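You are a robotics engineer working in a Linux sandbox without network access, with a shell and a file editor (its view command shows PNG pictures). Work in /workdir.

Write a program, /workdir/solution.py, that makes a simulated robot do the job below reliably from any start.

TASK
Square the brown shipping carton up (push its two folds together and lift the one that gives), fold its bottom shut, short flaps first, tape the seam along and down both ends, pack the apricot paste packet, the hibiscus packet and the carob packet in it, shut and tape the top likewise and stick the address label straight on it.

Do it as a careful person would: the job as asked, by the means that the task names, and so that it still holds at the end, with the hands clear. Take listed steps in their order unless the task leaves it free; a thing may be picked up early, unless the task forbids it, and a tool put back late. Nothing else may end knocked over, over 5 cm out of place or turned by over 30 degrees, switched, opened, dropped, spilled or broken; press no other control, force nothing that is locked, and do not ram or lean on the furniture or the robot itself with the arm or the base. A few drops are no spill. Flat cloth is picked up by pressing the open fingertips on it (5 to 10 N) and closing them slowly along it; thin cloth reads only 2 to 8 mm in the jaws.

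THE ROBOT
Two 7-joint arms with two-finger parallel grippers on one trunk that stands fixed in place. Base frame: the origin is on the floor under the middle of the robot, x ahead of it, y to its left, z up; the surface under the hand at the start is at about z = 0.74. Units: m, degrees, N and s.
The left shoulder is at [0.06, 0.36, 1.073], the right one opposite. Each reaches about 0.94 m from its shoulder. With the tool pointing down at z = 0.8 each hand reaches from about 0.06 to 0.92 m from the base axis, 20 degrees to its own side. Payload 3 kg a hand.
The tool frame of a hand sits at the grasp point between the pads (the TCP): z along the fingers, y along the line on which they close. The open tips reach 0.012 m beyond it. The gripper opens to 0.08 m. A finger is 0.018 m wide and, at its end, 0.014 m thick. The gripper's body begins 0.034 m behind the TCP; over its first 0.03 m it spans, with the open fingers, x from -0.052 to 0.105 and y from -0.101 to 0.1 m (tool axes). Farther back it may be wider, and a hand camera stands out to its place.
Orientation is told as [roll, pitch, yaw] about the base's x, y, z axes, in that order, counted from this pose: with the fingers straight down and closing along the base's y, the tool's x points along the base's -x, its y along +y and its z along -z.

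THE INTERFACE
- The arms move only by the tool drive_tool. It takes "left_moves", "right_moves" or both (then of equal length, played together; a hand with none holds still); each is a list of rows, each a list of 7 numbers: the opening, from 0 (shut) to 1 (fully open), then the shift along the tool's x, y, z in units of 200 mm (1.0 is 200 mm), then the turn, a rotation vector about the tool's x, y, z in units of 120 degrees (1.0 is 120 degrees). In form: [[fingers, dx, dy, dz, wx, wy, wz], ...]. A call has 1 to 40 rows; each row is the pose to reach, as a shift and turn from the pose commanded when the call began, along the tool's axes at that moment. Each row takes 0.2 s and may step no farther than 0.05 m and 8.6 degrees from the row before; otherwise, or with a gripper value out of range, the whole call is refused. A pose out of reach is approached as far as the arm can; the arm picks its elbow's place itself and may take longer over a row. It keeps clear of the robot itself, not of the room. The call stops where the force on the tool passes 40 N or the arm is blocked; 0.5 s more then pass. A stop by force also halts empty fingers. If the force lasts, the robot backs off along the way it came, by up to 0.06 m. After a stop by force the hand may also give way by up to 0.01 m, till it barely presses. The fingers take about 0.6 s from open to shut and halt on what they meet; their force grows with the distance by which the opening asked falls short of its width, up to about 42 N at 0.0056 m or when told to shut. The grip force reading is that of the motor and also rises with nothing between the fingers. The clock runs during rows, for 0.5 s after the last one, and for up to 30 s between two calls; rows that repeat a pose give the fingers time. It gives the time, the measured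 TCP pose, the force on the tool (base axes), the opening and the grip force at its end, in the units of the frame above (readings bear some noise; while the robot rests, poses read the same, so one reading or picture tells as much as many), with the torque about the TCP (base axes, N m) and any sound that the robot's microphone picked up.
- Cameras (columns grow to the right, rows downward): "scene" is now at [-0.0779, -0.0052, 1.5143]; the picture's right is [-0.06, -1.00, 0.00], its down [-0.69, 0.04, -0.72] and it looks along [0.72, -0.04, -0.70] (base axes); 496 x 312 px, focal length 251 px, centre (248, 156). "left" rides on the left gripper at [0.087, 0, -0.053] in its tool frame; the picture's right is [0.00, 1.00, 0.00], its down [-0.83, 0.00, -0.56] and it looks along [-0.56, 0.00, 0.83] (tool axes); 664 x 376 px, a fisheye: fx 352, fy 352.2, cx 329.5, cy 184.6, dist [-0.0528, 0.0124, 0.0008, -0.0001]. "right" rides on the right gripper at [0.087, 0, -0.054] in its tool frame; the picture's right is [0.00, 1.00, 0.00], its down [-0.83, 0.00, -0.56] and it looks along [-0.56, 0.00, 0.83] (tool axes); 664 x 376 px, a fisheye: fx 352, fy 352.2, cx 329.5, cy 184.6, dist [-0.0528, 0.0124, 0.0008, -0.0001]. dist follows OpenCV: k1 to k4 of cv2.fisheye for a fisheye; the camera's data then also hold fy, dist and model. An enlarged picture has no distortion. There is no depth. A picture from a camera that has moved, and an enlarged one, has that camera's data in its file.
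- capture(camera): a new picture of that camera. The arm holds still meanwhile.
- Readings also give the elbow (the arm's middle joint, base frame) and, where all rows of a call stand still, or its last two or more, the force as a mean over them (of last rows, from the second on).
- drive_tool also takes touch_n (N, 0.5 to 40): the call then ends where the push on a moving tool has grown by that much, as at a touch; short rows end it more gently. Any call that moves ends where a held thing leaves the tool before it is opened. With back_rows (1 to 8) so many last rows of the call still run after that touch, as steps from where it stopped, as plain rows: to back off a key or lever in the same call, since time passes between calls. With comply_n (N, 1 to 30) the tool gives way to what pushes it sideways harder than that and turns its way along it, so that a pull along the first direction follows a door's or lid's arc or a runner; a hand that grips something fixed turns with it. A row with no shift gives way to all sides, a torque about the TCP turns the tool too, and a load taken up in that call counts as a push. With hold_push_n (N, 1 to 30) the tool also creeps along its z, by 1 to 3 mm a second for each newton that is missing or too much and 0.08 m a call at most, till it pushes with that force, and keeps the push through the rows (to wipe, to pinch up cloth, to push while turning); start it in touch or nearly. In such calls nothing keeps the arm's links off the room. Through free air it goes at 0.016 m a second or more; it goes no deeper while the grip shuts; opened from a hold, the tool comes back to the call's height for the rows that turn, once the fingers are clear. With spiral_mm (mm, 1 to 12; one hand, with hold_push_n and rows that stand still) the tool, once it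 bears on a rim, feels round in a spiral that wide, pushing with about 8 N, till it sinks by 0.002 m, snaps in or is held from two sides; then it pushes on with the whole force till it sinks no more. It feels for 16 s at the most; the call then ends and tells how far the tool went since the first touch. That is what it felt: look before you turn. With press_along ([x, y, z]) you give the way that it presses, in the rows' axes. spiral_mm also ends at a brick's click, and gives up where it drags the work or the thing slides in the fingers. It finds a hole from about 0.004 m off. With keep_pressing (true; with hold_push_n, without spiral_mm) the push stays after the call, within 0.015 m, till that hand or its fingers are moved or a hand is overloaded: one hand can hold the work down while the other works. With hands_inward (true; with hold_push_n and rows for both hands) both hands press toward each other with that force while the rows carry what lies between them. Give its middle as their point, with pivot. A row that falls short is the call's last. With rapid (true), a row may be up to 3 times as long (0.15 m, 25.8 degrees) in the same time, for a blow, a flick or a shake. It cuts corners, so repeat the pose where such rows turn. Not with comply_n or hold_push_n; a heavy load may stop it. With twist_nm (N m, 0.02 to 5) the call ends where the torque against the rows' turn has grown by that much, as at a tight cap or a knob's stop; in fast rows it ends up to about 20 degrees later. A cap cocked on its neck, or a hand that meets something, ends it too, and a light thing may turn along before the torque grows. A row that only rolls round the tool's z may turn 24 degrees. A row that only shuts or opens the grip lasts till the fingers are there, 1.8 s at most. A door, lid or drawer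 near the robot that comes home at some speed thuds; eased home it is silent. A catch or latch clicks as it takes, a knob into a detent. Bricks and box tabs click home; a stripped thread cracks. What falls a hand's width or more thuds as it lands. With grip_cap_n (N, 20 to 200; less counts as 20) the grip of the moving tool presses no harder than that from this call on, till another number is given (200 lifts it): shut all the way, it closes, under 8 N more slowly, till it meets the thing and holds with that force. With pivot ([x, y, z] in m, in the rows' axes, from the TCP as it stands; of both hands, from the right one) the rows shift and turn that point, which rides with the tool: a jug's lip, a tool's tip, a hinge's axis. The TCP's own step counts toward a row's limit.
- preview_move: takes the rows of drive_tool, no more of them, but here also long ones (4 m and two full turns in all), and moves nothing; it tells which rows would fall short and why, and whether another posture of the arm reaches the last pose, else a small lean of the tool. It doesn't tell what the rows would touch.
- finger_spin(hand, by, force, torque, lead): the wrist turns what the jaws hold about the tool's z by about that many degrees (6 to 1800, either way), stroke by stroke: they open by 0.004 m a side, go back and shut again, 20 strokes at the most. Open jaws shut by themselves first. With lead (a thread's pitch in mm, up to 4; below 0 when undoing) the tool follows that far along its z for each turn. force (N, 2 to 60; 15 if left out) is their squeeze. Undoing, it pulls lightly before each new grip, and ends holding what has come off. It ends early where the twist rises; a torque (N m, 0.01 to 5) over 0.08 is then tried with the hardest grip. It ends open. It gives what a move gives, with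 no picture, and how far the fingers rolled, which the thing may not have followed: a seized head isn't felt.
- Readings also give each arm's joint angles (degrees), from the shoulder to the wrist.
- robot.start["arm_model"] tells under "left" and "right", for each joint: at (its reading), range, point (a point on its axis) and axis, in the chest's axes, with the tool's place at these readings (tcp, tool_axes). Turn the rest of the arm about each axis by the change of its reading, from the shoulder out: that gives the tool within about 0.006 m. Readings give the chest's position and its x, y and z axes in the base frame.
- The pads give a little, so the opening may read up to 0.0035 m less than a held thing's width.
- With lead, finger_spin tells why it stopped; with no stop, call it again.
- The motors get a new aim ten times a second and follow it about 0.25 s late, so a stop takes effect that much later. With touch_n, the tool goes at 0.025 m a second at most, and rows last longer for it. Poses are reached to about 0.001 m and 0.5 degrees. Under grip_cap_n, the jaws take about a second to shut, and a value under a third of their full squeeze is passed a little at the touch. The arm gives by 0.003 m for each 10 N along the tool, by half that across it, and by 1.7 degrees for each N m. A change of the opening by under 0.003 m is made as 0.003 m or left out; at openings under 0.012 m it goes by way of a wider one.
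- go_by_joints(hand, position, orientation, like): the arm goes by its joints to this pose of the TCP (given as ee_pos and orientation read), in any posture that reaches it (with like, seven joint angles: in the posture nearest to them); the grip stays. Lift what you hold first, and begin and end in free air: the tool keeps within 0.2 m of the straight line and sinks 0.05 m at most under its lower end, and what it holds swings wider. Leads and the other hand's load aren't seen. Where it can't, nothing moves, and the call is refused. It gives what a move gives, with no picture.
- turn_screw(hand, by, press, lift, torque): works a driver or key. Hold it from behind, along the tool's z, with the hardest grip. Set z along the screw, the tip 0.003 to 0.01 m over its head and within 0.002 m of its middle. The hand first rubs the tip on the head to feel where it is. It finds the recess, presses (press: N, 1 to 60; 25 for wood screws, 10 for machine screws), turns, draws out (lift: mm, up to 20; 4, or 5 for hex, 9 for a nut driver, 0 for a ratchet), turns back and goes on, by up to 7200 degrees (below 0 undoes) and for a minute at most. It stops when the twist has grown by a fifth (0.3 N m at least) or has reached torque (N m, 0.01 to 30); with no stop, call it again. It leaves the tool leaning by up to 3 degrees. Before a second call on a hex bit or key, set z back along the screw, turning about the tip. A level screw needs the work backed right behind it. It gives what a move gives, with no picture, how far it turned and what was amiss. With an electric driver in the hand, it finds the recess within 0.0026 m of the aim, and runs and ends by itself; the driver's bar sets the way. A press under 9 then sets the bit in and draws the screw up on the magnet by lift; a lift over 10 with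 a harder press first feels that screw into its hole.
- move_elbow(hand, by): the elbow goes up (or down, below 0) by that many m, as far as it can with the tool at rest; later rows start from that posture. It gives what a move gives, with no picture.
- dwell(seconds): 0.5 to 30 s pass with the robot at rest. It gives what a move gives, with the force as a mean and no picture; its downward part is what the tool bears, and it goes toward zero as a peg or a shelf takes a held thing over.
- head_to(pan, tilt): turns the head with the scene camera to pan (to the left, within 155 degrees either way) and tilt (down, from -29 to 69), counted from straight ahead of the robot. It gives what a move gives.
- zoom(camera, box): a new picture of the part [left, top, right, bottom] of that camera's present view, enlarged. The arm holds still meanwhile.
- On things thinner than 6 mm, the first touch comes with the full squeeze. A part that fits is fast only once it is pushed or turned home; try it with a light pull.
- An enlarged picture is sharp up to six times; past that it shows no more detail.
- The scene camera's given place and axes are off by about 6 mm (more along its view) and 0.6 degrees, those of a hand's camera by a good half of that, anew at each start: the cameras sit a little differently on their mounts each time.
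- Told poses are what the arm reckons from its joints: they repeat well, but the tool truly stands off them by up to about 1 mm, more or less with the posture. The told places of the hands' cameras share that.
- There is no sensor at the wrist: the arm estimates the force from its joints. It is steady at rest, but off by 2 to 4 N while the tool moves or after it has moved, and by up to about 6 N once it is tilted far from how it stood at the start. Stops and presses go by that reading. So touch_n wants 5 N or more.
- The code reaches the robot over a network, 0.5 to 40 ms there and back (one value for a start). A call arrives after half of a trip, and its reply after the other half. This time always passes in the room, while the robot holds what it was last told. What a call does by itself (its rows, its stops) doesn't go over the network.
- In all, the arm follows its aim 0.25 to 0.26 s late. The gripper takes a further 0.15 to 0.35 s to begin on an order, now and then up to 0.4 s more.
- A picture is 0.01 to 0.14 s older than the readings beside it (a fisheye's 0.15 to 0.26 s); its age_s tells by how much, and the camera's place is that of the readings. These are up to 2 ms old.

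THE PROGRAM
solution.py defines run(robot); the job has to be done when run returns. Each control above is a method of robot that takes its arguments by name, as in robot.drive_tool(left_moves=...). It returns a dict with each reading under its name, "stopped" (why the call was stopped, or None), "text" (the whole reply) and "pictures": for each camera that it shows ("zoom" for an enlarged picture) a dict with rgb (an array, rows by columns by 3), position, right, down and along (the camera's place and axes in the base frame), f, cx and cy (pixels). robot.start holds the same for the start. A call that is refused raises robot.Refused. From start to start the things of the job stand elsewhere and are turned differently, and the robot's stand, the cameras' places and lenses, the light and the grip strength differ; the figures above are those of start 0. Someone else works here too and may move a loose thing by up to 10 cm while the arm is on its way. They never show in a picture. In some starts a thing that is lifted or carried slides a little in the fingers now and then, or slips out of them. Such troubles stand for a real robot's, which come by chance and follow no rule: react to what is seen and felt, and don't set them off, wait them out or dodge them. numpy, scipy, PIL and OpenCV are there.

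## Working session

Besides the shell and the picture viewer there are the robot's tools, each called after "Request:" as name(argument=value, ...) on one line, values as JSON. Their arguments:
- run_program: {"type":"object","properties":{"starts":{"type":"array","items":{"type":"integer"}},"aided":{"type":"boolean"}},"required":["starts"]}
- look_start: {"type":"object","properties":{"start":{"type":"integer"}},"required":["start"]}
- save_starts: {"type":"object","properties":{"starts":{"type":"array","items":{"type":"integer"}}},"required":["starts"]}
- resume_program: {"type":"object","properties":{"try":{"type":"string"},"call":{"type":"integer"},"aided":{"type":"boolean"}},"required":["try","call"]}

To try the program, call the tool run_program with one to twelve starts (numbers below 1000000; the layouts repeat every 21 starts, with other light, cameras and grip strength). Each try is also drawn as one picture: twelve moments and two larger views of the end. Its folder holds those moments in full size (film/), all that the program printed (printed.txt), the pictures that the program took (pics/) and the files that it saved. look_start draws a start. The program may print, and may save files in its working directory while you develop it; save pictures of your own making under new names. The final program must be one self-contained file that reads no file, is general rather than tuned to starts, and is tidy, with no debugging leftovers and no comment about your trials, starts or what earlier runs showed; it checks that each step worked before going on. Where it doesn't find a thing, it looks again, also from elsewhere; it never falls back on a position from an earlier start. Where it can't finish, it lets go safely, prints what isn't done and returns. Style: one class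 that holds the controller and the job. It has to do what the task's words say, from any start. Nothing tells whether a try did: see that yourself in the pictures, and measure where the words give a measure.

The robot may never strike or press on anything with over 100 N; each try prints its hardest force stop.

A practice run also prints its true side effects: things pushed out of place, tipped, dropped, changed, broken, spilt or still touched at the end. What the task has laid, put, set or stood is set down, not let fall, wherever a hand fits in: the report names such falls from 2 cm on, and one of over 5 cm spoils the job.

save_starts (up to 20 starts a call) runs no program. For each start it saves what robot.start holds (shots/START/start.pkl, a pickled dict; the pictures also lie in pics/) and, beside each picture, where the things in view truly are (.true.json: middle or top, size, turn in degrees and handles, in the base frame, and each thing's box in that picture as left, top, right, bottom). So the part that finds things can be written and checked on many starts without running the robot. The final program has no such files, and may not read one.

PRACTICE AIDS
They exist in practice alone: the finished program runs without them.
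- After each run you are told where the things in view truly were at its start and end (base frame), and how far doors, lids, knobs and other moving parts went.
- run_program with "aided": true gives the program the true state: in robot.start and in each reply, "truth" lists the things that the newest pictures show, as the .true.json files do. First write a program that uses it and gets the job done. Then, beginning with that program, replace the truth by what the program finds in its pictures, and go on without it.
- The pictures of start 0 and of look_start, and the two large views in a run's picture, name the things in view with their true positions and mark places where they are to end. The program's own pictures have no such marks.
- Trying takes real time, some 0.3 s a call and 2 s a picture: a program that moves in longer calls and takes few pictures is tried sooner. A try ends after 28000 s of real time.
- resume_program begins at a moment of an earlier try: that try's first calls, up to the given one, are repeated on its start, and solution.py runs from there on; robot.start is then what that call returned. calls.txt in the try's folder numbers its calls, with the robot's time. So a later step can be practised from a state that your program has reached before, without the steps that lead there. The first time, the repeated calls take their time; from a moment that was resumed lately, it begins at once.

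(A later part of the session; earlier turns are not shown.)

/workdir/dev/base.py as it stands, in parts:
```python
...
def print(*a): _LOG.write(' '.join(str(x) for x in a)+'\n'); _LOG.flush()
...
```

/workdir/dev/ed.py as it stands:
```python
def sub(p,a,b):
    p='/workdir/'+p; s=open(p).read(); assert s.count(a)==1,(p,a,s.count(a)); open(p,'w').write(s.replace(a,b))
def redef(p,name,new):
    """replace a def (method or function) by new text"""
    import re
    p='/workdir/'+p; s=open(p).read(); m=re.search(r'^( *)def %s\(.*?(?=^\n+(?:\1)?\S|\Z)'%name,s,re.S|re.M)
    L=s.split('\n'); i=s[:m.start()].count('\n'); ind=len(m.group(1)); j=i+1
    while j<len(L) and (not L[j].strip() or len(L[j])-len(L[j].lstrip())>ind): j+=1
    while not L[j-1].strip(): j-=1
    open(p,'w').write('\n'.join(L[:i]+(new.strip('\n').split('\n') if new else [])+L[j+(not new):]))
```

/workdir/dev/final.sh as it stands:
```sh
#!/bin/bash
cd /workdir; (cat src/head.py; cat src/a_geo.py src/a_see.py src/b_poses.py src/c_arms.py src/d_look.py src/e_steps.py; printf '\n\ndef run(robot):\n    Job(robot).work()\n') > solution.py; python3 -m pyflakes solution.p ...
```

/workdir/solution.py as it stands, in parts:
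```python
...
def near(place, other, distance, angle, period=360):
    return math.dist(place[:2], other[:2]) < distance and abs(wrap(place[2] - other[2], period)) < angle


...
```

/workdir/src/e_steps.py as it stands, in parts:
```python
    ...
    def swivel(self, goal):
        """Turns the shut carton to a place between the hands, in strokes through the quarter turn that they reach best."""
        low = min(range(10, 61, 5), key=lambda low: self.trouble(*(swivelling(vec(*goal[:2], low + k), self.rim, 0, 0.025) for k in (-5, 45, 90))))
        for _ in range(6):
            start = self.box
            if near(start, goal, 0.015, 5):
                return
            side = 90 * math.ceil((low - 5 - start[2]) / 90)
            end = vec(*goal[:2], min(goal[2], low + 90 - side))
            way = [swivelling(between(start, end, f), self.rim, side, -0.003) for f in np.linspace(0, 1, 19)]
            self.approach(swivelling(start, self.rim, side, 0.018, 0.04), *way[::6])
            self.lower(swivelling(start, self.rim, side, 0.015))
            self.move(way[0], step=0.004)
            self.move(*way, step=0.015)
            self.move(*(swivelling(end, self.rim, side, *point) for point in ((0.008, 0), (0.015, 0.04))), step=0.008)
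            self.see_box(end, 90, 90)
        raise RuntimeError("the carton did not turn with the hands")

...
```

View /workdir/tmp/ends.png

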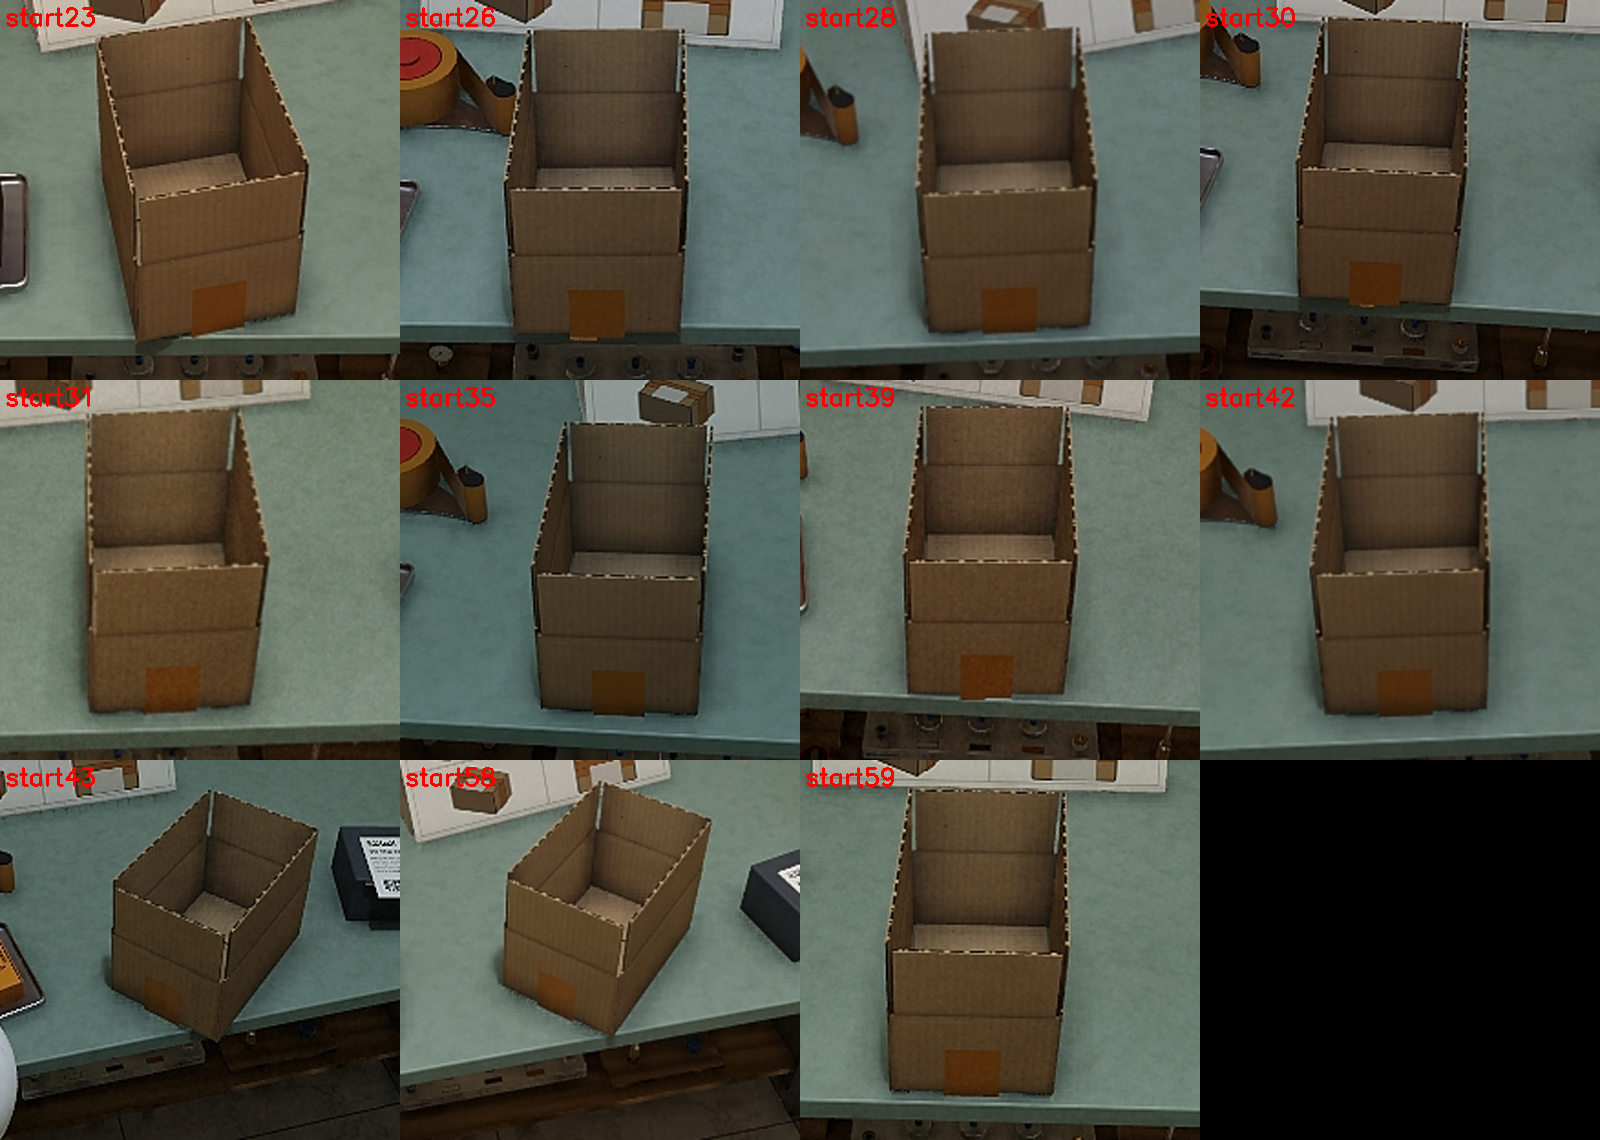

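```bash
cd /workdir && cat > tmp/p2.py <<'E'
import sys; sys.path.insert(0,'dev')
from ed import sub
sub('src/e_steps.py','self.rim, side, -0.003) for f','self.rim, side, -0.005) for f')
sub('src/e_steps.py','''            if near(start, goal, 0.015, 5):
                return
            side''','''            if near(start, goal, 0.015, 7):
                return
            side''')
E
python tmp/p2.py && dev/final.sh; diff old/final_097.py solution.py; python - <<'E'
import importlib.util
s=importlib.util.spec_from_file_location('sol','/workdir/solution.py'); m=importlib.util.module_from_spec(s); s.loader.exec_module(m); print('imports', m.run)
E
cp solution.py old/final_100.py; cp -r src old/src_100; tail -5 solution.py
```

```text
500a501,506
> def swivelling(place, rim, side, gap, lift=0.0):
>     """Both hands just under the shut carton's rim, the left one on the side so many degrees from the seam's direction."""
>     shape = ((HALF_WIDE if side % 180 else HALF_LONG) + BOARD, 0, rim - TABLE - 0.024, 0, 15)
>     return tumbling(place + side * Z, place + side * Z, shape, 0, 0, gap, lift)
> 
> 
669c675
<         self.skew, self.rim, self.creased, self.taped = (np.eye(3), np.zeros(3)), HIGH_RIM, False, False
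---
>         self.skew, self.rim, self.creased, self.taped, self.strips = (np.eye(3), np.zeros(3)), HIGH_RIM, False, False, 0
1246a1253,1270
>     def swivel(self, goal):
>         """Turns the shut carton to a place between the hands, in strokes through the quarter turn that they reach best."""
>         low = min(range(10, 61, 5), key=lambda low: self.trouble(*(swivelling(vec(*goal[:2], low + k), self.rim, 0, 0.025) for k in (-5, 45, 90))))
>         for _ in range(6):
>             start = self.box
>             if near(start, goal, 0.015, 7):
>                 return
>             side = 90 * math.ceil((low - 5 - start[2]) / 90)
>             end = vec(*goal[:2], min(goal[2], low + 90 - side))
>             way = [swivelling(between(start, end, f), self.rim, side, -0.005) for f in np.linspace(0, 1, 19)]
>             self.approach(swivelling(start, self.rim, side, 0.018, 0.04), *way[::6])
>             self.lower(swivelling(start, self.rim, side, 0.015))
>             self.move(way[0], step=0.004)
>             self.move(*way, step=0.015)
>             self.move(*(swivelling(end, self.rim, side, *point) for point in ((0.008, 0), (0.015, 0.04))), step=0.008)
>             self.see_box(end, 90, 90)
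>         raise RuntimeError("the carton did not turn with the hands")
> 
1394c1418
<         """Tapes the seam that is on top, unless the flaps are held down already."""
---
>         """Tapes the seam that is on top. If two strips have not stuck to the far end, the carton is turned for a third to begin there."""
1397c1421,1423
<         if not self.taped:
---
>         while not self.taped:
>             if self.strips == 2:
>                 self.swivel(self.dock)
1407,1408c1433,1437
<             self.run_tape(self.box, top, self.check_gun(seated))
<             self.taped = True
---
>             self.taped = self.run_tape(self.box, top, self.check_gun(seated)) or self.strips == 2
>             self.strips += 1
>             if not self.taped:
>                 print("The tape did not stick to the far end")
>                 self.box = self.box - 180 * Z * (self.strips == 2)
1412c1441
<         self.taped = False
---
>         self.taped, self.strips = False, 0
1417c1446,1447
<         """Rolls the gun up the near end, along the seam and down the far end, and tips it there to cut the tape."""
---
>         """Rolls the gun up the near end, along the seam and down the far end, and tips it there to cut the tape.
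>         Tells whether the tape stuck to that end."""
1486,1487c1516,1518
<         if not stuck or "snap" not in self.sounds:
<             raise RuntimeError("the tape was not cut" if stuck else "the tape did not stick to the far end")
---
>         if "snap" not in self.sounds:
>             raise RuntimeError("the tape was not cut")
>         return stuck
imports <function run at 0x7fe6dced7600>
        print("Not done: " + "; ".join(what for what, _ in steps) if steps else "The carton is packed, taped and labelled.")


def run(robot):
    Job(robot).work()
```

Request:
run_program(starts=[67,64,79,45,48,29,53,33,55,36,61,62])

```text
start 67: the program ran to its end; ended at 2043 s after 1059 calls; force stops 0; side effects: none; picture: runs/100_start67/film.png
truly, at the start (base frame, m): brown shipping carton middle [0.562, 0.436, 0.742], turned -45.0 degrees; apricot paste packet middle [0.277, 0.714, 0.759], turned 42.0 degrees; brown shipping carton inside top [0.53, 0.404, 0.813], turned -45.0 degrees; hibiscus packet middle [0.334, 0.651, 0.764], turned 42.0 degrees; carob packet middle [0.391, 0.588, 0.762], turned 42.0 degrees; address label middle [0.824, 0.167, 0.815], turned -58.0 degrees; brown shipping carton left wall middle [0.537, 0.46, 0.748], turned to 2.0 degrees (shut 90.0, open 0.0); brown shipping carton left bottom flap middle [0.479, 0.402, 0.748], turned to 0.0 degrees (shut 90.0, open 0.0); brown shipping carton front bottom flap middle [0.501, 0.374, 0.742], turned to 0.0 degrees (shut 90.0, open 0.0); brown shipping carton left top flap middle [0.595, 0.519, 0.748], turned to 0.0 degrees (shut 90.0, open 0.0); brown shipping carton back bottom flap middle [0.6, 0.276, 0.751], turned to 0.0 degrees (shut 90.0, open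 0.0); brown shipping carton right bottom flap middle [0.628, 0.254, 0.744], turned to -0.0 degrees (shut 90.0, open 0.0); brown shipping carton front top flap middle [0.622, 0.497, 0.742], turned to 0.0 degrees (shut 90.0, open 0.0); packet tray middle [0.334, 0.651, 0.746], turned -48.0 degrees; brown shipping carton back wall middle [0.661, 0.337, 0.751], turned to 178.0 degrees (shut 90.0, open 0.0); brown shipping carton back top flap middle [0.722, 0.398, 0.751], turned to 0.0 degrees (shut 90.0, open 0.0)
truly, at the end (base frame, m): brown shipping carton middle [0.591, 0.408, 0.792], turned 6.0 degrees; address label middle [0.824, 0.167, 0.815], turned -58.0 degrees; packet tray middle [0.334, 0.651, 0.746], turned -48.0 degrees
truly, parts that move: brown shipping carton left wall turns from 90 (shut) to 0 (open) degrees: 2 at the start, 2 to 135 on the way, 88.7 at the end; brown shipping carton left bottom flap turns from 90 (shut) to 0 (open) degrees: 0 at the start, 0 to 144.3 on the way, 89.7 at the end; brown shipping carton front bottom flap turns from 90 (shut) to 0 (open) degrees: 0 at the start, -1.5 to 90.4 on the way, 90 at the end; brown shipping carton left top flap turns from 90 (shut) to 0 (open) degrees: 0 at the start, -87.1 to 139.9 on the way, 90 at the end; brown shipping carton back bottom flap turns from 90 (shut) to 0 (open) degrees: 0 at the start, -1.5 to 90.4 on the way, 90 at the end; brown shipping carton right bottom flap turns from 90 (shut) to 0 (open) degrees: -0 at the start, -0 to 149 on the way, 89.7 at the end; brown shipping carton front top flap turns from 90 (shut) to 0 (open) degrees: 0 at the start, -86.5 to 90.4 on the way, 90.3 at the end; brown shipping carton back wall turns from 90 (shut) to 0 (open) degrees: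 178 at the start, 45 to 178 on the way, 91.3 at the end
The tape did not stick to the far end
Could not tape the bottom: the tape gun has slid in the jaws
Could not tape the bottom: the tape gun has slid in the jaws
The tape did not stick to the far end
Could not tape the top: the tape gun has slid in the jaws
Could not tape the top: the roller did not find the carton's top
The tape did not stick to the far end
Could not tape the top: stopped in row 10 (left hand): the held thing left the tool; the commanded pose is now the measured one
Could not tape the top: not found: tape gun
Not done: tape the top; peel the label off; stick the label on

start 64: the program ran to its end; ended at 1370 s after 648 calls; force stops 0; side effects: none; picture: runs/100_start64/film.png
truly, at the start (base frame, m): brown shipping carton middle [0.641, 0.333, 0.742], turned 55.0 degrees; apricot paste packet middle [0.452, 0.558, 0.759], turned -117.0 degrees; brown shipping carton inside top [0.677, 0.308, 0.813], turned 55.0 degrees; hibiscus packet middle [0.376, 0.597, 0.764], turned -117.0 degrees; carob packet middle [0.3, 0.635, 0.762], turned -117.0 degrees; address label middle [0.802, 0.164, 0.815], turned -59.0 degrees; packet tray middle [0.376, 0.597, 0.746], turned 153.0 degrees; red tape gun middle [0.501, 0.776, 0.769], turned -51.0 degrees; brown shipping carton front top flap middle [0.57, 0.383, 0.742], turned to 0.0 degrees (shut 90.0, open 0.0); brown shipping carton left top flap middle [0.553, 0.352, 0.748], turned to 0.0 degrees (shut 90.0, open 0.0); brown shipping carton back top flap middle [0.649, 0.498, 0.751], turned to 0.0 degrees (shut 90.0, open 0.0); brown shipping carton left wall middle [0.621, 0.305, 0.748], turned to 2.0 degrees (shut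 90.0, open 0.0); brown shipping carton left bottom flap middle [0.688, 0.258, 0.748], turned to 0.0 degrees (shut 90.0, open 0.0); brown shipping carton front bottom flap middle [0.712, 0.284, 0.742], turned to 0.0 degrees (shut 90.0, open 0.0); brown shipping carton back wall middle [0.72, 0.448, 0.751], turned to 178.0 degrees (shut 90.0, open 0.0)
truly, at the end (base frame, m): brown shipping carton middle [0.616, 0.372, 0.792], turned 10.0 degrees; address label middle [0.638, 0.276, 0.845], turned -78.0 degrees; packet tray middle [0.376, 0.597, 0.746], turned 153.0 degrees; red tape gun middle [0.517, 0.764, 0.769], turned -49.0 degrees
truly, parts that move: brown shipping carton front top flap turns from 90 (shut) to 0 (open) degrees: 0 at the start, -88.3 to 90.3 on the way, 90.3 at the end; brown shipping carton left top flap turns from 90 (shut) to 0 (open) degrees: 0 at the start, -86.8 to 135.4 on the way, 90 at the end; brown shipping carton back top flap turns from 90 (shut) to 0 (open) degrees: 0 at the start, -86.8 to 90.3 on the way, 90.3 at the end; brown shipping carton left wall turns from 90 (shut) to 0 (open) degrees: 2 at the start, 2 to 135 on the way, 89 at the end; brown shipping carton left bottom flap turns from 90 (shut) to 0 (open) degrees: 0 at the start, 0 to 150.8 on the way, 89.7 at the end; brown shipping carton front bottom flap turns from 90 (shut) to 0 (open) degrees: 0 at the start, 0 to 90.4 on the way, 90 at the end; brown shipping carton back wall turns from 90 (shut) to 0 (open) degrees: 178 at the start, 45 to 178 on the way, 91 at the end; brown shipping carton right top flap turns from 90 (shut) to 0 (open) degrees: -0 at the start, -87.5 to 140.9 on the way, 90 at the end
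Could not tape the top: the tape did not catch
The carton is packed, taped and labelled.

start 79: the program ran to its end; ended at 1119 s after 538 calls; force stops 0; side effects: none; picture: runs/100_start79/film.png
truly, at the start (base frame, m): brown shipping carton middle [0.586, 0.387, 0.742], turned -44.0 degrees; apricot paste packet middle [0.298, 0.68, 0.759], turned 39.0 degrees; brown shipping carton inside top [0.555, 0.355, 0.813], turned -44.0 degrees; hibiscus packet middle [0.352, 0.614, 0.764], turned 39.0 degrees; carob packet middle [0.406, 0.549, 0.762], turned 39.0 degrees; address label middle [0.802, 0.111, 0.815], turned -32.0 degrees; brown shipping carton back bottom flap middle [0.626, 0.228, 0.751], turned to 0.0 degrees (shut 90.0, open 0.0); brown shipping carton right bottom flap middle [0.654, 0.206, 0.744], turned to -0.0 degrees (shut 90.0, open 0.0); brown shipping carton front bottom flap middle [0.526, 0.326, 0.742], turned to 0.0 degrees (shut 90.0, open 0.0); packet tray middle [0.352, 0.614, 0.746], turned -51.0 degrees; brown shipping carton left bottom flap middle [0.504, 0.353, 0.748], turned to 0.0 degrees (shut 90.0, open 0.0); brown shipping carton left wall middle [0.561, 0.412, 0.748], turned to 2.0 degrees (shut 90.0, open 0.0); brown shipping carton back wall middle [0.687, 0.29, 0.751], turned to 178.0 degrees (shut 90.0, open 0.0); brown shipping carton left top flap middle [0.619, 0.471, 0.748], turned to 0.0 degrees (shut 90.0, open 0.0); brown shipping carton front top flap middle [0.647, 0.449, 0.742], turned to 0.0 degrees (shut 90.0, open 0.0); label feeder middle [0.816, 0.133, 0.777], turned -32.0 degrees
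truly, at the end (base frame, m): brown shipping carton middle [0.598, 0.392, 0.792], turned 6.0 degrees; address label middle [0.608, 0.298, 0.845], turned -84.0 degrees; packet tray middle [0.352, 0.614, 0.746], turned -51.0 degrees; red tape gun middle [0.499, 0.77, 0.769], turned -44.0 degrees
truly, parts that move: brown shipping carton back bottom flap turns from 90 (shut) to 0 (open) degrees: 0 at the start, -0.1 to 90.3 on the way, 90 at the end; brown shipping carton right bottom flap turns from 90 (shut) to 0 (open) degrees: -0 at the start, -0 to 147.8 on the way, 89.7 at the end; brown shipping carton front bottom flap turns from 90 (shut) to 0 (open) degrees: 0 at the start, -0.3 to 90.4 on the way, 90 at the end; brown shipping carton left bottom flap turns from 90 (shut) to 0 (open) degrees: 0 at the start, 0 to 149.2 on the way, 89.7 at the end; brown shipping carton left wall turns from 90 (shut) to 0 (open) degrees: 2 at the start, 2 to 135 on the way, 88.1 at the end; brown shipping carton back wall turns from 90 (shut) to 0 (open) degrees: 178 at the start, 45 to 178 on the way, 91.9 at the end; brown shipping carton left top flap turns from 90 (shut) to 0 (open) degrees: 0 at the start, -88.3 to 141.8 on the way, 90 at the end; brown shipping carton front top flap turns from 90 (shut) to 0 (open) degrees: 0 at the start, -88 to 90.4 on the way, 90.3 at the end
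Could not stick the label on: the controller broke the call off; the robot may have moved
The carton is packed, taped and labelled.

start 45: the program ran to its end; ended at 1074 s after 533 calls; force stops 0; side effects: none; picture: runs/100_start45/film.png
truly, at the start (base frame, m): apricot paste packet middle [0.717, 0.369, 0.759], turned -6.0 degrees; brown shipping carton inside top [0.702, -0.032, 0.813], turned -97.0 degrees; hibiscus packet middle [0.708, 0.285, 0.764], turned -6.0 degrees; carob packet middle [0.698, 0.2, 0.762], turned -6.0 degrees; address label middle [0.69, -0.425, 0.815], turned -66.0 degrees; brown shipping carton back bottom flap middle [0.643, -0.166, 0.751], turned to 0.0 degrees (shut 90.0, open 0.0); brown shipping carton right bottom flap middle [0.643, -0.201, 0.744], turned to -0.0 degrees (shut 90.0, open 0.0); brown shipping carton back wall middle [0.729, -0.177, 0.751], turned to 178.0 degrees (shut 90.0, open 0.0); brown shipping carton front bottom flap middle [0.661, -0.027, 0.742], turned to 0.0 degrees (shut 90.0, open 0.0); brown shipping carton left bottom flap middle [0.669, 0.007, 0.748], turned to 0.0 degrees (shut 90.0, open 0.0); packet tray middle [0.708, 0.285, 0.746], turned -96.0 degrees; brown shipping carton left wall middle [0.751, -0.003, 0.748], turned to 2.0 degrees (shut 90.0, open 0.0); brown shipping carton back top flap middle [0.815, -0.187, 0.751], turned to 0.0 degrees (shut 90.0, open 0.0); label feeder middle [0.714, -0.415, 0.777], turned -66.0 degrees; brown shipping carton front top flap middle [0.832, -0.049, 0.742], turned to 0.0 degrees (shut 90.0, open 0.0); brown shipping carton left top flap middle [0.833, -0.013, 0.748], turned to 0.0 degrees (shut 90.0, open 0.0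)
truly, at the end (base frame, m): brown shipping carton middle [0.655, 0.065, 0.792], turned 26.0 degrees; address label middle [0.699, -0.022, 0.845], turned -66.0 degrees; brown shipping carton front top flap middle [0.671, 0.033, 0.843], turned to 90.2 degrees (shut 90.0, open 0.0); brown shipping carton left top flap middle [0.623, -0.03, 0.839], turned to 90.0 degrees (shut 90.0, open 0.0)
truly, parts that move: brown shipping carton back bottom flap turns from 90 (shut) to 0 (open) degrees: 0 at the start, -0.4 to 90.3 on the way, 90 at the end; brown shipping carton right bottom flap turns from 90 (shut) to 0 (open) degrees: -0 at the start, -0 to 144.9 on the way, 89.7 at the end; brown shipping carton back wall turns from 90 (shut) to 0 (open) degrees: 178 at the start, 45 to 178 on the way, 91.1 at the end; brown shipping carton front bottom flap turns from 90 (shut) to 0 (open) degrees: 0 at the start, 0 to 90.3 on the way, 90 at the end; brown shipping carton left bottom flap turns from 90 (shut) to 0 (open) degrees: 0 at the start, 0 to 147.7 on the way, 89.7 at the end; brown shipping carton left wall turns from 90 (shut) to 0 (open) degrees: 2 at the start, 2 to 135 on the way, 88.9 at the end; brown shipping carton back top flap turns from 90 (shut) to 0 (open) degrees: 0 at the start, -86.9 to 90.3 on the way, 90.3 at the end; brown shipping carton front top flap turns from 90 (shut) to 0 (open) degrees: 0 at the start, -85.7 to 90.3 on the way, 90.2 at the end
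Could not pack the apricot paste packet: stopped in row 6 (left hand): the held thing left the tool; the commanded pose is now the measured one
The carton is packed, taped and labelled.

start 48: the program ran to its end; ended at 1055 s after 518 calls; force stops 0; side effects: none; picture: runs/100_start48/film.png
truly, at the start (base frame, m): brown shipping carton middle [0.686, -0.011, 0.742], turned -95.0 degrees; apricot paste packet middle [0.668, 0.342, 0.759], turned 5.0 degrees; brown shipping carton inside top [0.642, -0.007, 0.813], turned -95.0 degrees; hibiscus packet middle [0.675, 0.257, 0.764], turned 5.0 degrees; carob packet middle [0.682, 0.173, 0.762], turned 5.0 degrees; address label middle [0.622, -0.379, 0.815], turned -99.0 degrees; label feeder middle [0.648, -0.383, 0.777], turned -99.0 degrees; brown shipping carton back bottom flap middle [0.587, -0.142, 0.751], turned to 0.0 degrees (shut 90.0, open 0.0); brown shipping carton back wall middle [0.673, -0.15, 0.751], turned to 178.0 degrees (shut 90.0, open 0.0); brown shipping carton back top flap middle [0.759, -0.158, 0.751], turned to 0.0 degrees (shut 90.0, open 0.0); packet tray middle [0.675, 0.257, 0.746], turned -85.0 degrees; brown shipping carton front bottom flap middle [0.6, -0.003, 0.742], turned to 0.0 degrees (shut 90.0, open 0.0); brown shipping carton left bottom flap middle [0.608, 0.032, 0.748], turned to 0.0 degrees (shut 90.0, open 0.0); brown shipping carton left wall middle [0.69, 0.024, 0.748], turned to 2.0 degrees (shut 90.0, open 0.0); brown shipping carton front top flap middle [0.772, -0.019, 0.742], turned to 0.0 degrees (shut 90.0, open 0.0); brown shipping carton left top flap middle [0.772, 0.016, 0.748], turned to 0.0 degrees (shut 90.0, open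 0.0)
truly, at the end (base frame, m): brown shipping carton middle [0.725, -0.082, 0.792], turned -155.0 degrees; address label middle [0.704, -0.038, 0.845], turned -68.0 degrees; label feeder middle [0.648, -0.383, 0.777], turned -99.0 degrees; brown shipping carton back top flap middle [0.675, 0.014, 0.843], turned to 90.3 degrees (shut 90.0, open 0.0); packet tray middle [0.675, 0.257, 0.746], turned -85.0 degrees; brown shipping carton back wall middle [0.66, 0.046, 0.792], turned to 91.6 degrees (shut 90.0, open 0.0); brown shipping carton right top flap middle [0.628, -0.048, 0.839], turned to 90.0 degrees (shut 90.0, open 0.0)
truly, parts that move: brown shipping carton back bottom flap turns from 90 (shut) to 0 (open) degrees: 0 at the start, 0 to 90.4 on the way, 90 at the end; brown shipping carton back wall turns from 90 (shut) to 0 (open) degrees: 178 at the start, 45 to 178 on the way, 91.6 at the end; brown shipping carton back top flap turns from 90 (shut) to 0 (open) degrees: 0 at the start, -87.8 to 90.3 on the way, 90.3 at the end; brown shipping carton front bottom flap turns from 90 (shut) to 0 (open) degrees: 0 at the start, -0.3 to 90.4 on the way, 90 at the end; brown shipping carton left bottom flap turns from 90 (shut) to 0 (open) degrees: 0 at the start, 0 to 151.3 on the way, 89.7 at the end; brown shipping carton left wall turns from 90 (shut) to 0 (open) degrees: 2 at the start, 2 to 135 on the way, 88.4 at the end; brown shipping carton front top flap turns from 90 (shut) to 0 (open) degrees: 0 at the start, -88.9 to 90.3 on the way, 90.3 at the end; brown shipping carton left top flap turns from 90 (shut) to 0 (open) degrees: 0 at the start, -90.2 to 140.8 on the way, 90 at the end
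The carton is packed, taped and labelled.

start 29: the program ran to its end; ended at 1041 s after 509 calls; force stops 0; side effects: none; picture: runs/100_start29/film.png
truly, at the start (base frame, m): brown shipping carton middle [0.695, -0.052, 0.742], turned -64.0 degrees; apricot paste packet middle [0.717, 0.362, 0.759], turned -24.0 degrees; brown shipping carton inside top [0.654, -0.071, 0.813], turned -64.0 degrees; hibiscus packet middle [0.683, 0.284, 0.764], turned -24.0 degrees; carob packet middle [0.648, 0.206, 0.762], turned -24.0 degrees; address label middle [0.674, -0.448, 0.815], turned -74.0 degrees; label feeder middle [0.699, -0.441, 0.777], turned -74.0 degrees; brown shipping carton back bottom flap middle [0.678, -0.215, 0.751], turned to 0.0 degrees (shut 90.0, open 0.0); packet tray middle [0.683, 0.284, 0.746], turned -114.0 degrees; brown shipping carton back wall middle [0.755, -0.177, 0.751], turned to 178.0 degrees (shut 90.0, open 0.0); brown shipping carton front bottom flap middle [0.617, -0.089, 0.742], turned to 0.0 degrees (shut 90.0, open 0.0); brown shipping carton left bottom flap middle [0.605, -0.056, 0.748], turned to 0.0 degrees (shut 90.0, open 0.0); brown shipping carton back top flap middle [0.833, -0.14, 0.751], turned to 0.0 degrees (shut 90.0, open 0.0); brown shipping carton left wall middle [0.679, -0.02, 0.748], turned to 2.0 degrees (shut 90.0, open 0.0); red tape gun middle [0.905, 0.28, 0.769], turned -93.0 degrees; brown shipping carton front top flap middle [0.772, -0.014, 0.742], turned to 0.0 degrees (shut 90.0, open 0.0)
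truly, at the end (base frame, m): brown shipping carton middle [0.649, 0.047, 0.792], turned 27.0 degrees; address label middle [0.688, -0.034, 0.845], turned -65.0 degrees; brown shipping carton front top flap middle [0.665, 0.015, 0.843], turned to 90.3 degrees (shut 90.0, open 0.0); packet tray middle [0.683, 0.284, 0.746], turned -114.0 degrees; brown shipping carton left top flap middle [0.619, -0.048, 0.839], turned to 89.9 degrees (shut 90.0, open 0.0); label feeder middle [0.699, -0.441, 0.777], turned -74.0 degrees
truly, parts that move: brown shipping carton back bottom flap turns from 90 (shut) to 0 (open) degrees: 0 at the start, 0 to 90.4 on the way, 90 at the end; brown shipping carton back wall turns from 90 (shut) to 0 (open) degrees: 178 at the start, 45 to 178 on the way, 91.5 at the end; brown shipping carton front bottom flap turns from 90 (shut) to 0 (open) degrees: 0 at the start, -0.4 to 90.3 on the way, 90 at the end; brown shipping carton left bottom flap turns from 90 (shut) to 0 (open) degrees: 0 at the start, 0 to 150.5 on the way, 89.7 at the end; brown shipping carton back top flap turns from 90 (shut) to 0 (open) degrees: 0 at the start, -85.8 to 90.4 on the way, 90.3 at the end; brown shipping carton left wall turns from 90 (shut) to 0 (open) degrees: 2 at the start, 2 to 135 on the way, 88.5 at the end; brown shipping carton front top flap turns from 90 (shut) to 0 (open) degrees: 0 at the start, -87.2 to 90.3 on the way, 90.3 at the end; brown shipping carton right bottom flap turns from 90 (shut) to 0 (open) degrees: -0 at the start, -0 to 142.2 on the way, 89.7 at the end
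The carton is packed, taped and labelled.

start 53: the program ran to its end; ended at 1101 s after 535 calls; force stops 0; side effects: none; picture: runs/100_start53/film.png
truly, at the start (base frame, m): apricot paste packet middle [0.705, 0.166, 0.759], turned 173.0 degrees; brown shipping carton inside top [0.7, -0.065, 0.813], turned -90.0 degrees; hibiscus packet middle [0.716, 0.25, 0.764], turned 173.0 degrees; carob packet middle [0.727, 0.334, 0.762], turned 173.0 degrees; address label middle [0.689, -0.41, 0.815], turned -90.0 degrees; brown shipping carton back bottom flap middle [0.659, -0.205, 0.751], turned to 0.0 degrees (shut 90.0, open 0.0); brown shipping carton back wall middle [0.745, -0.205, 0.751], turned to 178.0 degrees (shut 90.0, open 0.0); brown shipping carton front bottom flap middle [0.659, -0.065, 0.742], turned to 0.0 degrees (shut 90.0, open 0.0); brown shipping carton left bottom flap middle [0.663, -0.03, 0.748], turned to 0.0 degrees (shut 90.0, open 0.0); label feeder middle [0.715, -0.41, 0.777], turned -90.0 degrees; brown shipping carton back top flap middle [0.831, -0.205, 0.751], turned to 0.0 degrees (shut 90.0, open 0.0); brown shipping carton left wall middle [0.745, -0.03, 0.748], turned to 2.0 degrees (shut 90.0, open 0.0); brown shipping carton front top flap middle [0.831, -0.065, 0.742], turned to 0.0 degrees (shut 90.0, open 0.0); brown shipping carton left top flap middle [0.827, -0.03, 0.748], turned to 0.0 degrees (shut 90.0, open 0.0); packet tray middle [0.716, 0.25, 0.746], turned 83.0 degrees
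truly, at the end (base frame, m): brown shipping carton middle [0.711, -0.085, 0.792], turned -155.0 degrees; address label middle [0.686, -0.038, 0.845], turned -67.0 degrees; brown shipping carton back top flap middle [0.662, 0.012, 0.843], turned to 90.2 degrees (shut 90.0, open 0.0); brown shipping carton back wall middle [0.647, 0.044, 0.792], turned to 91.0 degrees (shut 90.0, open 0.0); brown shipping carton right top flap middle [0.614, -0.05, 0.839], turned to 89.9 degrees (shut 90.0, open 0.0); label feeder middle [0.715, -0.41, 0.777], turned -90.0 degrees
truly, parts that move: brown shipping carton back bottom flap turns from 90 (shut) to 0 (open) degrees: 0 at the start, 0 to 90.4 on the way, 90 at the end; brown shipping carton back wall turns from 90 (shut) to 0 (open) degrees: 178 at the start, 45 to 178 on the way, 91 at the end; brown shipping carton front bottom flap turns from 90 (shut) to 0 (open) degrees: 0 at the start, -0.1 to 90.3 on the way, 90 at the end; brown shipping carton left bottom flap turns from 90 (shut) to 0 (open) degrees: 0 at the start, 0 to 143.5 on the way, 89.7 at the end; brown shipping carton back top flap turns from 90 (shut) to 0 (open) degrees: 0 at the start, -86.9 to 90.4 on the way, 90.2 at the end; brown shipping carton left wall turns from 90 (shut) to 0 (open) degrees: 2 at the start, 2 to 135 on the way, 89 at the end; brown shipping carton front top flap turns from 90 (shut) to 0 (open) degrees: 0 at the start, -87.4 to 90.3 on the way, 90.2 at the end; brown shipping carton left top flap turns from 90 (shut) to 0 (open) degrees: 0 at the start, -87.5 to 138.7 on the way, 89.9 at the end
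The carton is packed, taped and labelled.

start 33: the program ran to its end; ended at 1037 s after 514 calls; force stops 0; side effects: none; picture: runs/100_start33/film.png
truly, at the start (base frame, m): brown shipping carton middle [0.715, -0.007, 0.742], turned -110.0 degrees; apricot paste packet middle [0.677, 0.433, 0.759], turned 6.0 degrees; brown shipping carton inside top [0.673, 0.008, 0.813], turned -110.0 degrees; hibiscus packet middle [0.686, 0.349, 0.764], turned 6.0 degrees; carob packet middle [0.695, 0.264, 0.762], turned 6.0 degrees; address label middle [0.648, -0.343, 0.815], turned -91.0 degrees; packet tray middle [0.686, 0.349, 0.746], turned -84.0 degrees; brown shipping carton back bottom flap middle [0.586, -0.109, 0.751], turned to 0.0 degrees (shut 90.0, open 0.0); brown shipping carton right bottom flap middle [0.578, -0.143, 0.744], turned to -0.0 degrees (shut 90.0, open 0.0); brown shipping carton back wall middle [0.667, -0.139, 0.751], turned to 178.0 degrees (shut 90.0, open 0.0); brown shipping carton left bottom flap middle [0.65, 0.054, 0.748], turned to 0.0 degrees (shut 90.0, open 0.0); label feeder middle [0.674, -0.344, 0.777], turned -91.0 degrees; brown shipping carton back top flap middle [0.748, -0.168, 0.751], turned to 0.0 degrees (shut 90.0, open 0.0); brown shipping carton front bottom flap middle [0.634, 0.022, 0.742], turned to 0.0 degrees (shut 90.0, open 0.0); brown shipping carton left wall middle [0.727, 0.026, 0.748], turned to 2.0 degrees (shut 90.0, open 0.0); red tape gun middle [0.895, 0.397, 0.769], turned -80.0 degrees
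truly, at the end (base frame, m): brown shipping carton middle [0.721, -0.069, 0.792], turned -154.0 degrees; address label middle [0.691, -0.026, 0.845], turned -67.0 degrees; label feeder middle [0.674, -0.344, 0.777], turned -91.0 degrees
truly, parts that move: brown shipping carton back bottom flap turns from 90 (shut) to 0 (open) degrees: 0 at the start, 0 to 90.3 on the way, 90 at the end; brown shipping carton right bottom flap turns from 90 (shut) to 0 (open) degrees: -0 at the start, -0 to 145.8 on the way, 89.7 at the end; brown shipping carton back wall turns from 90 (shut) to 0 (open) degrees: 178 at the start, 45 to 178 on the way, 91.5 at the end; brown shipping carton left bottom flap turns from 90 (shut) to 0 (open) degrees: 0 at the start, 0 to 146 on the way, 89.7 at the end; brown shipping carton back top flap turns from 90 (shut) to 0 (open) degrees: 0 at the start, -87.8 to 90.3 on the way, 90.2 at the end; brown shipping carton front bottom flap turns from 90 (shut) to 0 (open) degrees: 0 at the start, 0 to 90.3 on the way, 90 at the end; brown shipping carton left wall turns from 90 (shut) to 0 (open) degrees: 2 at the start, 2 to 135 on the way, 88.5 at the end; brown shipping carton front top flap turns from 90 (shut) to 0 (open) degrees: 0 at the start, -87.1 to 90.4 on the way, 90.3 at the end
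The carton is packed, taped and labelled.

start 55: the program ran to its end; ended at 1058 s after 518 calls; force stops 0; side effects: none; picture: runs/100_start55/film.png
truly, at the start (base frame, m): brown shipping carton middle [0.745, -0.015, 0.742], turned -90.0 degrees; apricot paste packet middle [0.729, 0.381, 0.759], turned -22.0 degrees; brown shipping carton inside top [0.7, -0.015, 0.813], turned -90.0 degrees; hibiscus packet middle [0.697, 0.302, 0.764], turned -22.0 degrees; carob packet middle [0.665, 0.223, 0.762], turned -22.0 degrees; address label middle [0.689, -0.36, 0.815], turned -90.0 degrees; label feeder middle [0.715, -0.36, 0.777], turned -90.0 degrees; brown shipping carton back bottom flap middle [0.659, -0.155, 0.751], turned to 0.0 degrees (shut 90.0, open 0.0); packet tray middle [0.697, 0.302, 0.746], turned -112.0 degrees; brown shipping carton back wall middle [0.745, -0.155, 0.751], turned to 178.0 degrees (shut 90.0, open 0.0); brown shipping carton back top flap middle [0.831, -0.155, 0.751], turned to 0.0 degrees (shut 90.0, open 0.0); brown shipping carton front bottom flap middle [0.659, -0.015, 0.742], turned to 0.0 degrees (shut 90.0, open 0.0); brown shipping carton left bottom flap middle [0.663, 0.02, 0.748], turned to 0.0 degrees (shut 90.0, open 0.0); red tape gun middle [0.895, 0.34, 0.769], turned -90.0 degrees; brown shipping carton left wall middle [0.745, 0.02, 0.748], turned to 2.0 degrees (shut 90.0, open 0.0); brown shipping carton front top flap middle [0.831, -0.015, 0.742], turned to 0.0 degrees (shut 90.0, open 0.0)
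truly, at the end (base frame, m): brown shipping carton middle [0.712, -0.085, 0.792], turned -156.0 degrees; address label middle [0.684, -0.045, 0.845], turned -67.0 degrees; label feeder middle [0.715, -0.36, 0.777], turned -90.0 degrees
truly, parts that move: brown shipping carton back bottom flap turns from 90 (shut) to 0 (open) degrees: 0 at the start, 0 to 90.4 on the way, 90 at the end; brown shipping carton back wall turns from 90 (shut) to 0 (open) degrees: 178 at the start, 45 to 178 on the way, 90.9 at the end; brown shipping carton back top flap turns from 90 (shut) to 0 (open) degrees: 0 at the start, -87.4 to 90.3 on the way, 90.2 at the end; brown shipping carton front bottom flap turns from 90 (shut) to 0 (open) degrees: 0 at the start, 0 to 90.3 on the way, 90 at the end; brown shipping carton left bottom flap turns from 90 (shut) to 0 (open) degrees: 0 at the start, 0 to 144.1 on the way, 89.7 at the end; brown shipping carton left wall turns from 90 (shut) to 0 (open) degrees: 2 at the start, 2 to 135 on the way, 89.1 at the end; brown shipping carton front top flap turns from 90 (shut) to 0 (open) degrees: 0 at the start, -87.3 to 90.4 on the way, 90.3 at the end; brown shipping carton right bottom flap turns from 90 (shut) to 0 (open) degrees: -0 at the start, -0 to 148.5 on the way, 89.7 at the end
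The carton is packed, taped and labelled.

start 36: the program ran to its end; ended at 1049 s after 526 calls; force stops 0; side effects: none; picture: runs/100_start36/film.png
truly, at the start (base frame, m): brown shipping carton middle [0.7, 0.03, 0.742], turned -87.0 degrees; apricot paste packet middle [0.661, 0.418, 0.759], turned 16.0 degrees; brown shipping carton inside top [0.656, 0.027, 0.813], turned -87.0 degrees; hibiscus packet middle [0.685, 0.337, 0.764], turned 16.0 degrees; carob packet middle [0.709, 0.255, 0.762], turned 16.0 degrees; address label middle [0.645, -0.434, 0.815], turned -66.0 degrees; brown shipping carton back bottom flap middle [0.622, -0.115, 0.751], turned to 0.0 degrees (shut 90.0, open 0.0); brown shipping carton front bottom flap middle [0.614, 0.025, 0.742], turned to 0.0 degrees (shut 90.0, open 0.0); brown shipping carton back wall middle [0.709, -0.11, 0.751], turned to 178.0 degrees (shut 90.0, open 0.0); brown shipping carton left bottom flap middle [0.616, 0.06, 0.748], turned to 0.0 degrees (shut 90.0, open 0.0); packet tray middle [0.685, 0.337, 0.746], turned -74.0 degrees; brown shipping carton left wall middle [0.698, 0.065, 0.748], turned to 2.0 degrees (shut 90.0, open 0.0); brown shipping carton back top flap middle [0.795, -0.105, 0.751], turned to 0.0 degrees (shut 90.0, open 0.0); label feeder middle [0.668, -0.424, 0.777], turned -66.0 degrees; brown shipping carton front top flap middle [0.786, 0.035, 0.742], turned to 0.0 degrees (shut 90.0, open 0.0); brown shipping carton left top flap middle [0.78, 0.07, 0.748], turned to 0.0 degrees (shut 90.0, open 0.0)
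truly, at the end (base frame, m): brown shipping carton middle [0.727, -0.066, 0.792], turned -153.0 degrees; address label middle [0.702, -0.024, 0.846], turned -65.0 degrees; label feeder middle [0.668, -0.424, 0.777], turned -66.0 degrees; packet tray middle [0.685, 0.337, 0.746], turned -74.0 degrees
truly, parts that move: brown shipping carton back bottom flap turns from 90 (shut) to 0 (open) degrees: 0 at the start, -0.8 to 90.3 on the way, 90 at the end; brown shipping carton front bottom flap turns from 90 (shut) to 0 (open) degrees: 0 at the start, -1 to 90.3 on the way, 90 at the end; brown shipping carton back wall turns from 90 (shut) to 0 (open) degrees: 178 at the start, 45 to 178 on the way, 91 at the end; brown shipping carton left bottom flap turns from 90 (shut) to 0 (open) degrees: 0 at the start, 0 to 145.6 on the way, 89.7 at the end; brown shipping carton left wall turns from 90 (shut) to 0 (open) degrees: 2 at the start, 2 to 135 on the way, 89 at the end; brown shipping carton back top flap turns from 90 (shut) to 0 (open) degrees: 0 at the start, -88.1 to 90.3 on the way, 90.1 at the end; brown shipping carton front top flap turns from 90 (shut) to 0 (open) degrees: 0 at the start, -87.3 to 90.4 on the way, 90.3 at the end; brown shipping carton left top flap turns from 90 (shut) to 0 (open) degrees: 0 at the start, -88.3 to 137.6 on the way, 90 at the end
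Could not pack the apricot paste packet: stopped in row 4 (left hand): the force on the tool changed by as much as was asked; the commanded pose now lies on the row's line, as far along as the tool got
The carton is packed, taped and labelled.

start 61: the program ran to its end; ended at 1153 s after 574 calls; force stops 0; side effects: none; picture: runs/100_start61/film.png
truly, at the start (base frame, m): brown shipping carton middle [0.745, -0.065, 0.742], turned -90.0 degrees; apricot paste packet middle [0.705, 0.365, 0.759], turned 0.0 degrees; brown shipping carton inside top [0.7, -0.065, 0.813], turned -90.0 degrees; hibiscus packet middle [0.705, 0.28, 0.764], turned 0.0 degrees; carob packet middle [0.705, 0.195, 0.762], turned 0.0 degrees; address label middle [0.689, -0.41, 0.815], turned -90.0 degrees; brown shipping carton back bottom flap middle [0.659, -0.205, 0.751], turned to 0.0 degrees (shut 90.0, open 0.0); packet tray middle [0.705, 0.28, 0.746], turned -90.0 degrees; brown shipping carton front bottom flap middle [0.659, -0.065, 0.742], turned to 0.0 degrees (shut 90.0, open 0.0); brown shipping carton left bottom flap middle [0.663, -0.03, 0.748], turned to 0.0 degrees (shut 90.0, open 0.0); brown shipping carton back wall middle [0.745, -0.205, 0.751], turned to 178.0 degrees (shut 90.0, open 0.0); label feeder middle [0.715, -0.41, 0.777], turned -90.0 degrees; brown shipping carton left wall middle [0.745, -0.03, 0.748], turned to 2.0 degrees (shut 90.0, open 0.0); brown shipping carton back top flap middle [0.831, -0.205, 0.751], turned to 0.0 degrees (shut 90.0, open 0.0); red tape gun middle [0.895, 0.29, 0.769], turned -90.0 degrees
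truly, at the end (base frame, m): brown shipping carton middle [0.653, 0.059, 0.792], turned 26.0 degrees; address label middle [0.688, -0.027, 0.845], turned -68.0 degrees; label feeder middle [0.715, -0.41, 0.777], turned -90.0 degrees
truly, parts that move: brown shipping carton back bottom flap turns from 90 (shut) to 0 (open) degrees: 0 at the start, 0 to 90.3 on the way, 90 at the end; brown shipping carton front bottom flap turns from 90 (shut) to 0 (open) degrees: 0 at the start, 0 to 90.4 on the way, 90 at the end; brown shipping carton left bottom flap turns from 90 (shut) to 0 (open) degrees: 0 at the start, 0 to 146.3 on the way, 89.7 at the end; brown shipping carton back wall turns from 90 (shut) to 0 (open) degrees: 178 at the start, 45 to 178 on the way, 91.6 at the end; brown shipping carton left wall turns from 90 (shut) to 0 (open) degrees: 2 at the start, 2 to 135 on the way, 88.4 at the end; brown shipping carton back top flap turns from 90 (shut) to 0 (open) degrees: 0 at the start, -86.9 to 90.3 on the way, 90.3 at the end; brown shipping carton right bottom flap turns from 90 (shut) to 0 (open) degrees: -0 at the start, -0 to 147.9 on the way, 89.7 at the end; brown shipping carton front top flap turns from 90 (shut) to 0 (open) degrees: 0 at the start, -85.8 to 90.3 on the way, 90.3 at the end
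Could not pack the apricot paste packet: stopped in row 5 (left hand): the held thing left the tool; the commanded pose is now the measured one
Could not pack the carob packet: stopped in row 5 (left hand): the held thing left the tool; the commanded pose is now the measured one
Could not pack the carob packet: stopped in row 4 (left hand): the held thing left the tool; the commanded pose is now the measured one
The carton is packed, taped and labelled.

start 62: the program ran to its end; ended at 1480 s after 750 calls; force stops 0; side effects: none; picture: runs/100_start62/film.png
truly, at the start (base frame, m): brown shipping carton middle [0.745, -0.065, 0.742], turned -90.0 degrees; apricot paste packet middle [0.705, 0.365, 0.759], turned 0.0 degrees; brown shipping carton inside top [0.7, -0.065, 0.813], turned -90.0 degrees; hibiscus packet middle [0.705, 0.28, 0.764], turned 0.0 degrees; carob packet middle [0.705, 0.195, 0.762], turned 0.0 degrees; address label middle [0.689, -0.41, 0.815], turned -90.0 degrees; brown shipping carton back bottom flap middle [0.659, -0.205, 0.751], turned to 0.0 degrees (shut 90.0, open 0.0); packet tray middle [0.705, 0.28, 0.746], turned -90.0 degrees; brown shipping carton back wall middle [0.745, -0.205, 0.751], turned to 178.0 degrees (shut 90.0, open 0.0); label feeder middle [0.715, -0.41, 0.777], turned -90.0 degrees; brown shipping carton front bottom flap middle [0.659, -0.065, 0.742], turned to 0.0 degrees (shut 90.0, open 0.0); brown shipping carton left bottom flap middle [0.663, -0.03, 0.748], turned to 0.0 degrees (shut 90.0, open 0.0); brown shipping carton back top flap middle [0.831, -0.205, 0.751], turned to 0.0 degrees (shut 90.0, open 0.0); brown shipping carton left wall middle [0.745, -0.03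, 0.748], turned to 2.0 degrees (shut 90.0, open 0.0); red tape gun middle [0.895, 0.29, 0.769], turned -90.0 degrees; brown shipping carton front top flap middle [0.831, -0.065, 0.742], turned to 0.0 degrees (shut 90.0, open 0.0)
truly, at the end (base frame, m): brown shipping carton middle [0.642, -0.055, 0.792], turned 144.0 degrees; address label middle [0.689, -0.41, 0.815], turned -90.0 degrees; label feeder middle [0.715, -0.41, 0.777], turned -90.0 degrees; brown shipping carton right top flap middle [0.627, 0.046, 0.839], turned to 89.9 degrees (shut 90.0, open 0.0); packet tray middle [0.705, 0.28, 0.746], turned -90.0 degrees
truly, parts that move: brown shipping carton back bottom flap turns from 90 (shut) to 0 (open) degrees: 0 at the start, -0.3 to 90.3 on the way, 90 at the end; brown shipping carton back wall turns from 90 (shut) to 0 (open) degrees: 178 at the start, 45 to 178 on the way, 90.8 at the end; brown shipping carton front bottom flap turns from 90 (shut) to 0 (open) degrees: 0 at the start, 0 to 90.3 on the way, 90 at the end; brown shipping carton left bottom flap turns from 90 (shut) to 0 (open) degrees: 0 at the start, 0 to 143.1 on the way, 89.7 at the end; brown shipping carton back top flap turns from 90 (shut) to 0 (open) degrees: 0 at the start, -86.9 to 90.3 on the way, 90.2 at the end; brown shipping carton left wall turns from 90 (shut) to 0 (open) degrees: 2 at the start, 2 to 135 on the way, 89.2 at the end; brown shipping carton front top flap turns from 90 (shut) to 0 (open) degrees: 0 at the start, -87.3 to 90.3 on the way, 90.3 at the end; brown shipping carton left top flap turns from 90 (shut) to 0 (open) degrees: 0 at the start, -88.4 to 140.1 on the way, 89.9 at the end
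Could not pack the apricot paste packet: stopped in row 4 (left hand): the held thing left the tool; the commanded pose is now the measured one
Could not pack the apricot paste packet: stopped in row 4 (left hand): the force on the tool changed by as much as was asked; the commanded pose now lies on the row's line, as far along as the tool got
Could not pack the carob packet: stopped in row 6 (left hand): the held thing left the tool; the commanded pose is now the measured one
Could not pack the carob packet: stopped in row 7 (left hand): the held thing left the tool; the commanded pose is now the measured one
Could not tape the top: the tape gun has slid in the jaws
The tape did not stick to the far end
The tape did not stick to the far end
Could not tape the top: the left hand fell short of its goal
Could not tape the top: the carton does not have the shape that it should
Could not tape the top: the carton does not have the shape that it should
Not done: tape the top; peel the label off; stick the label on
```

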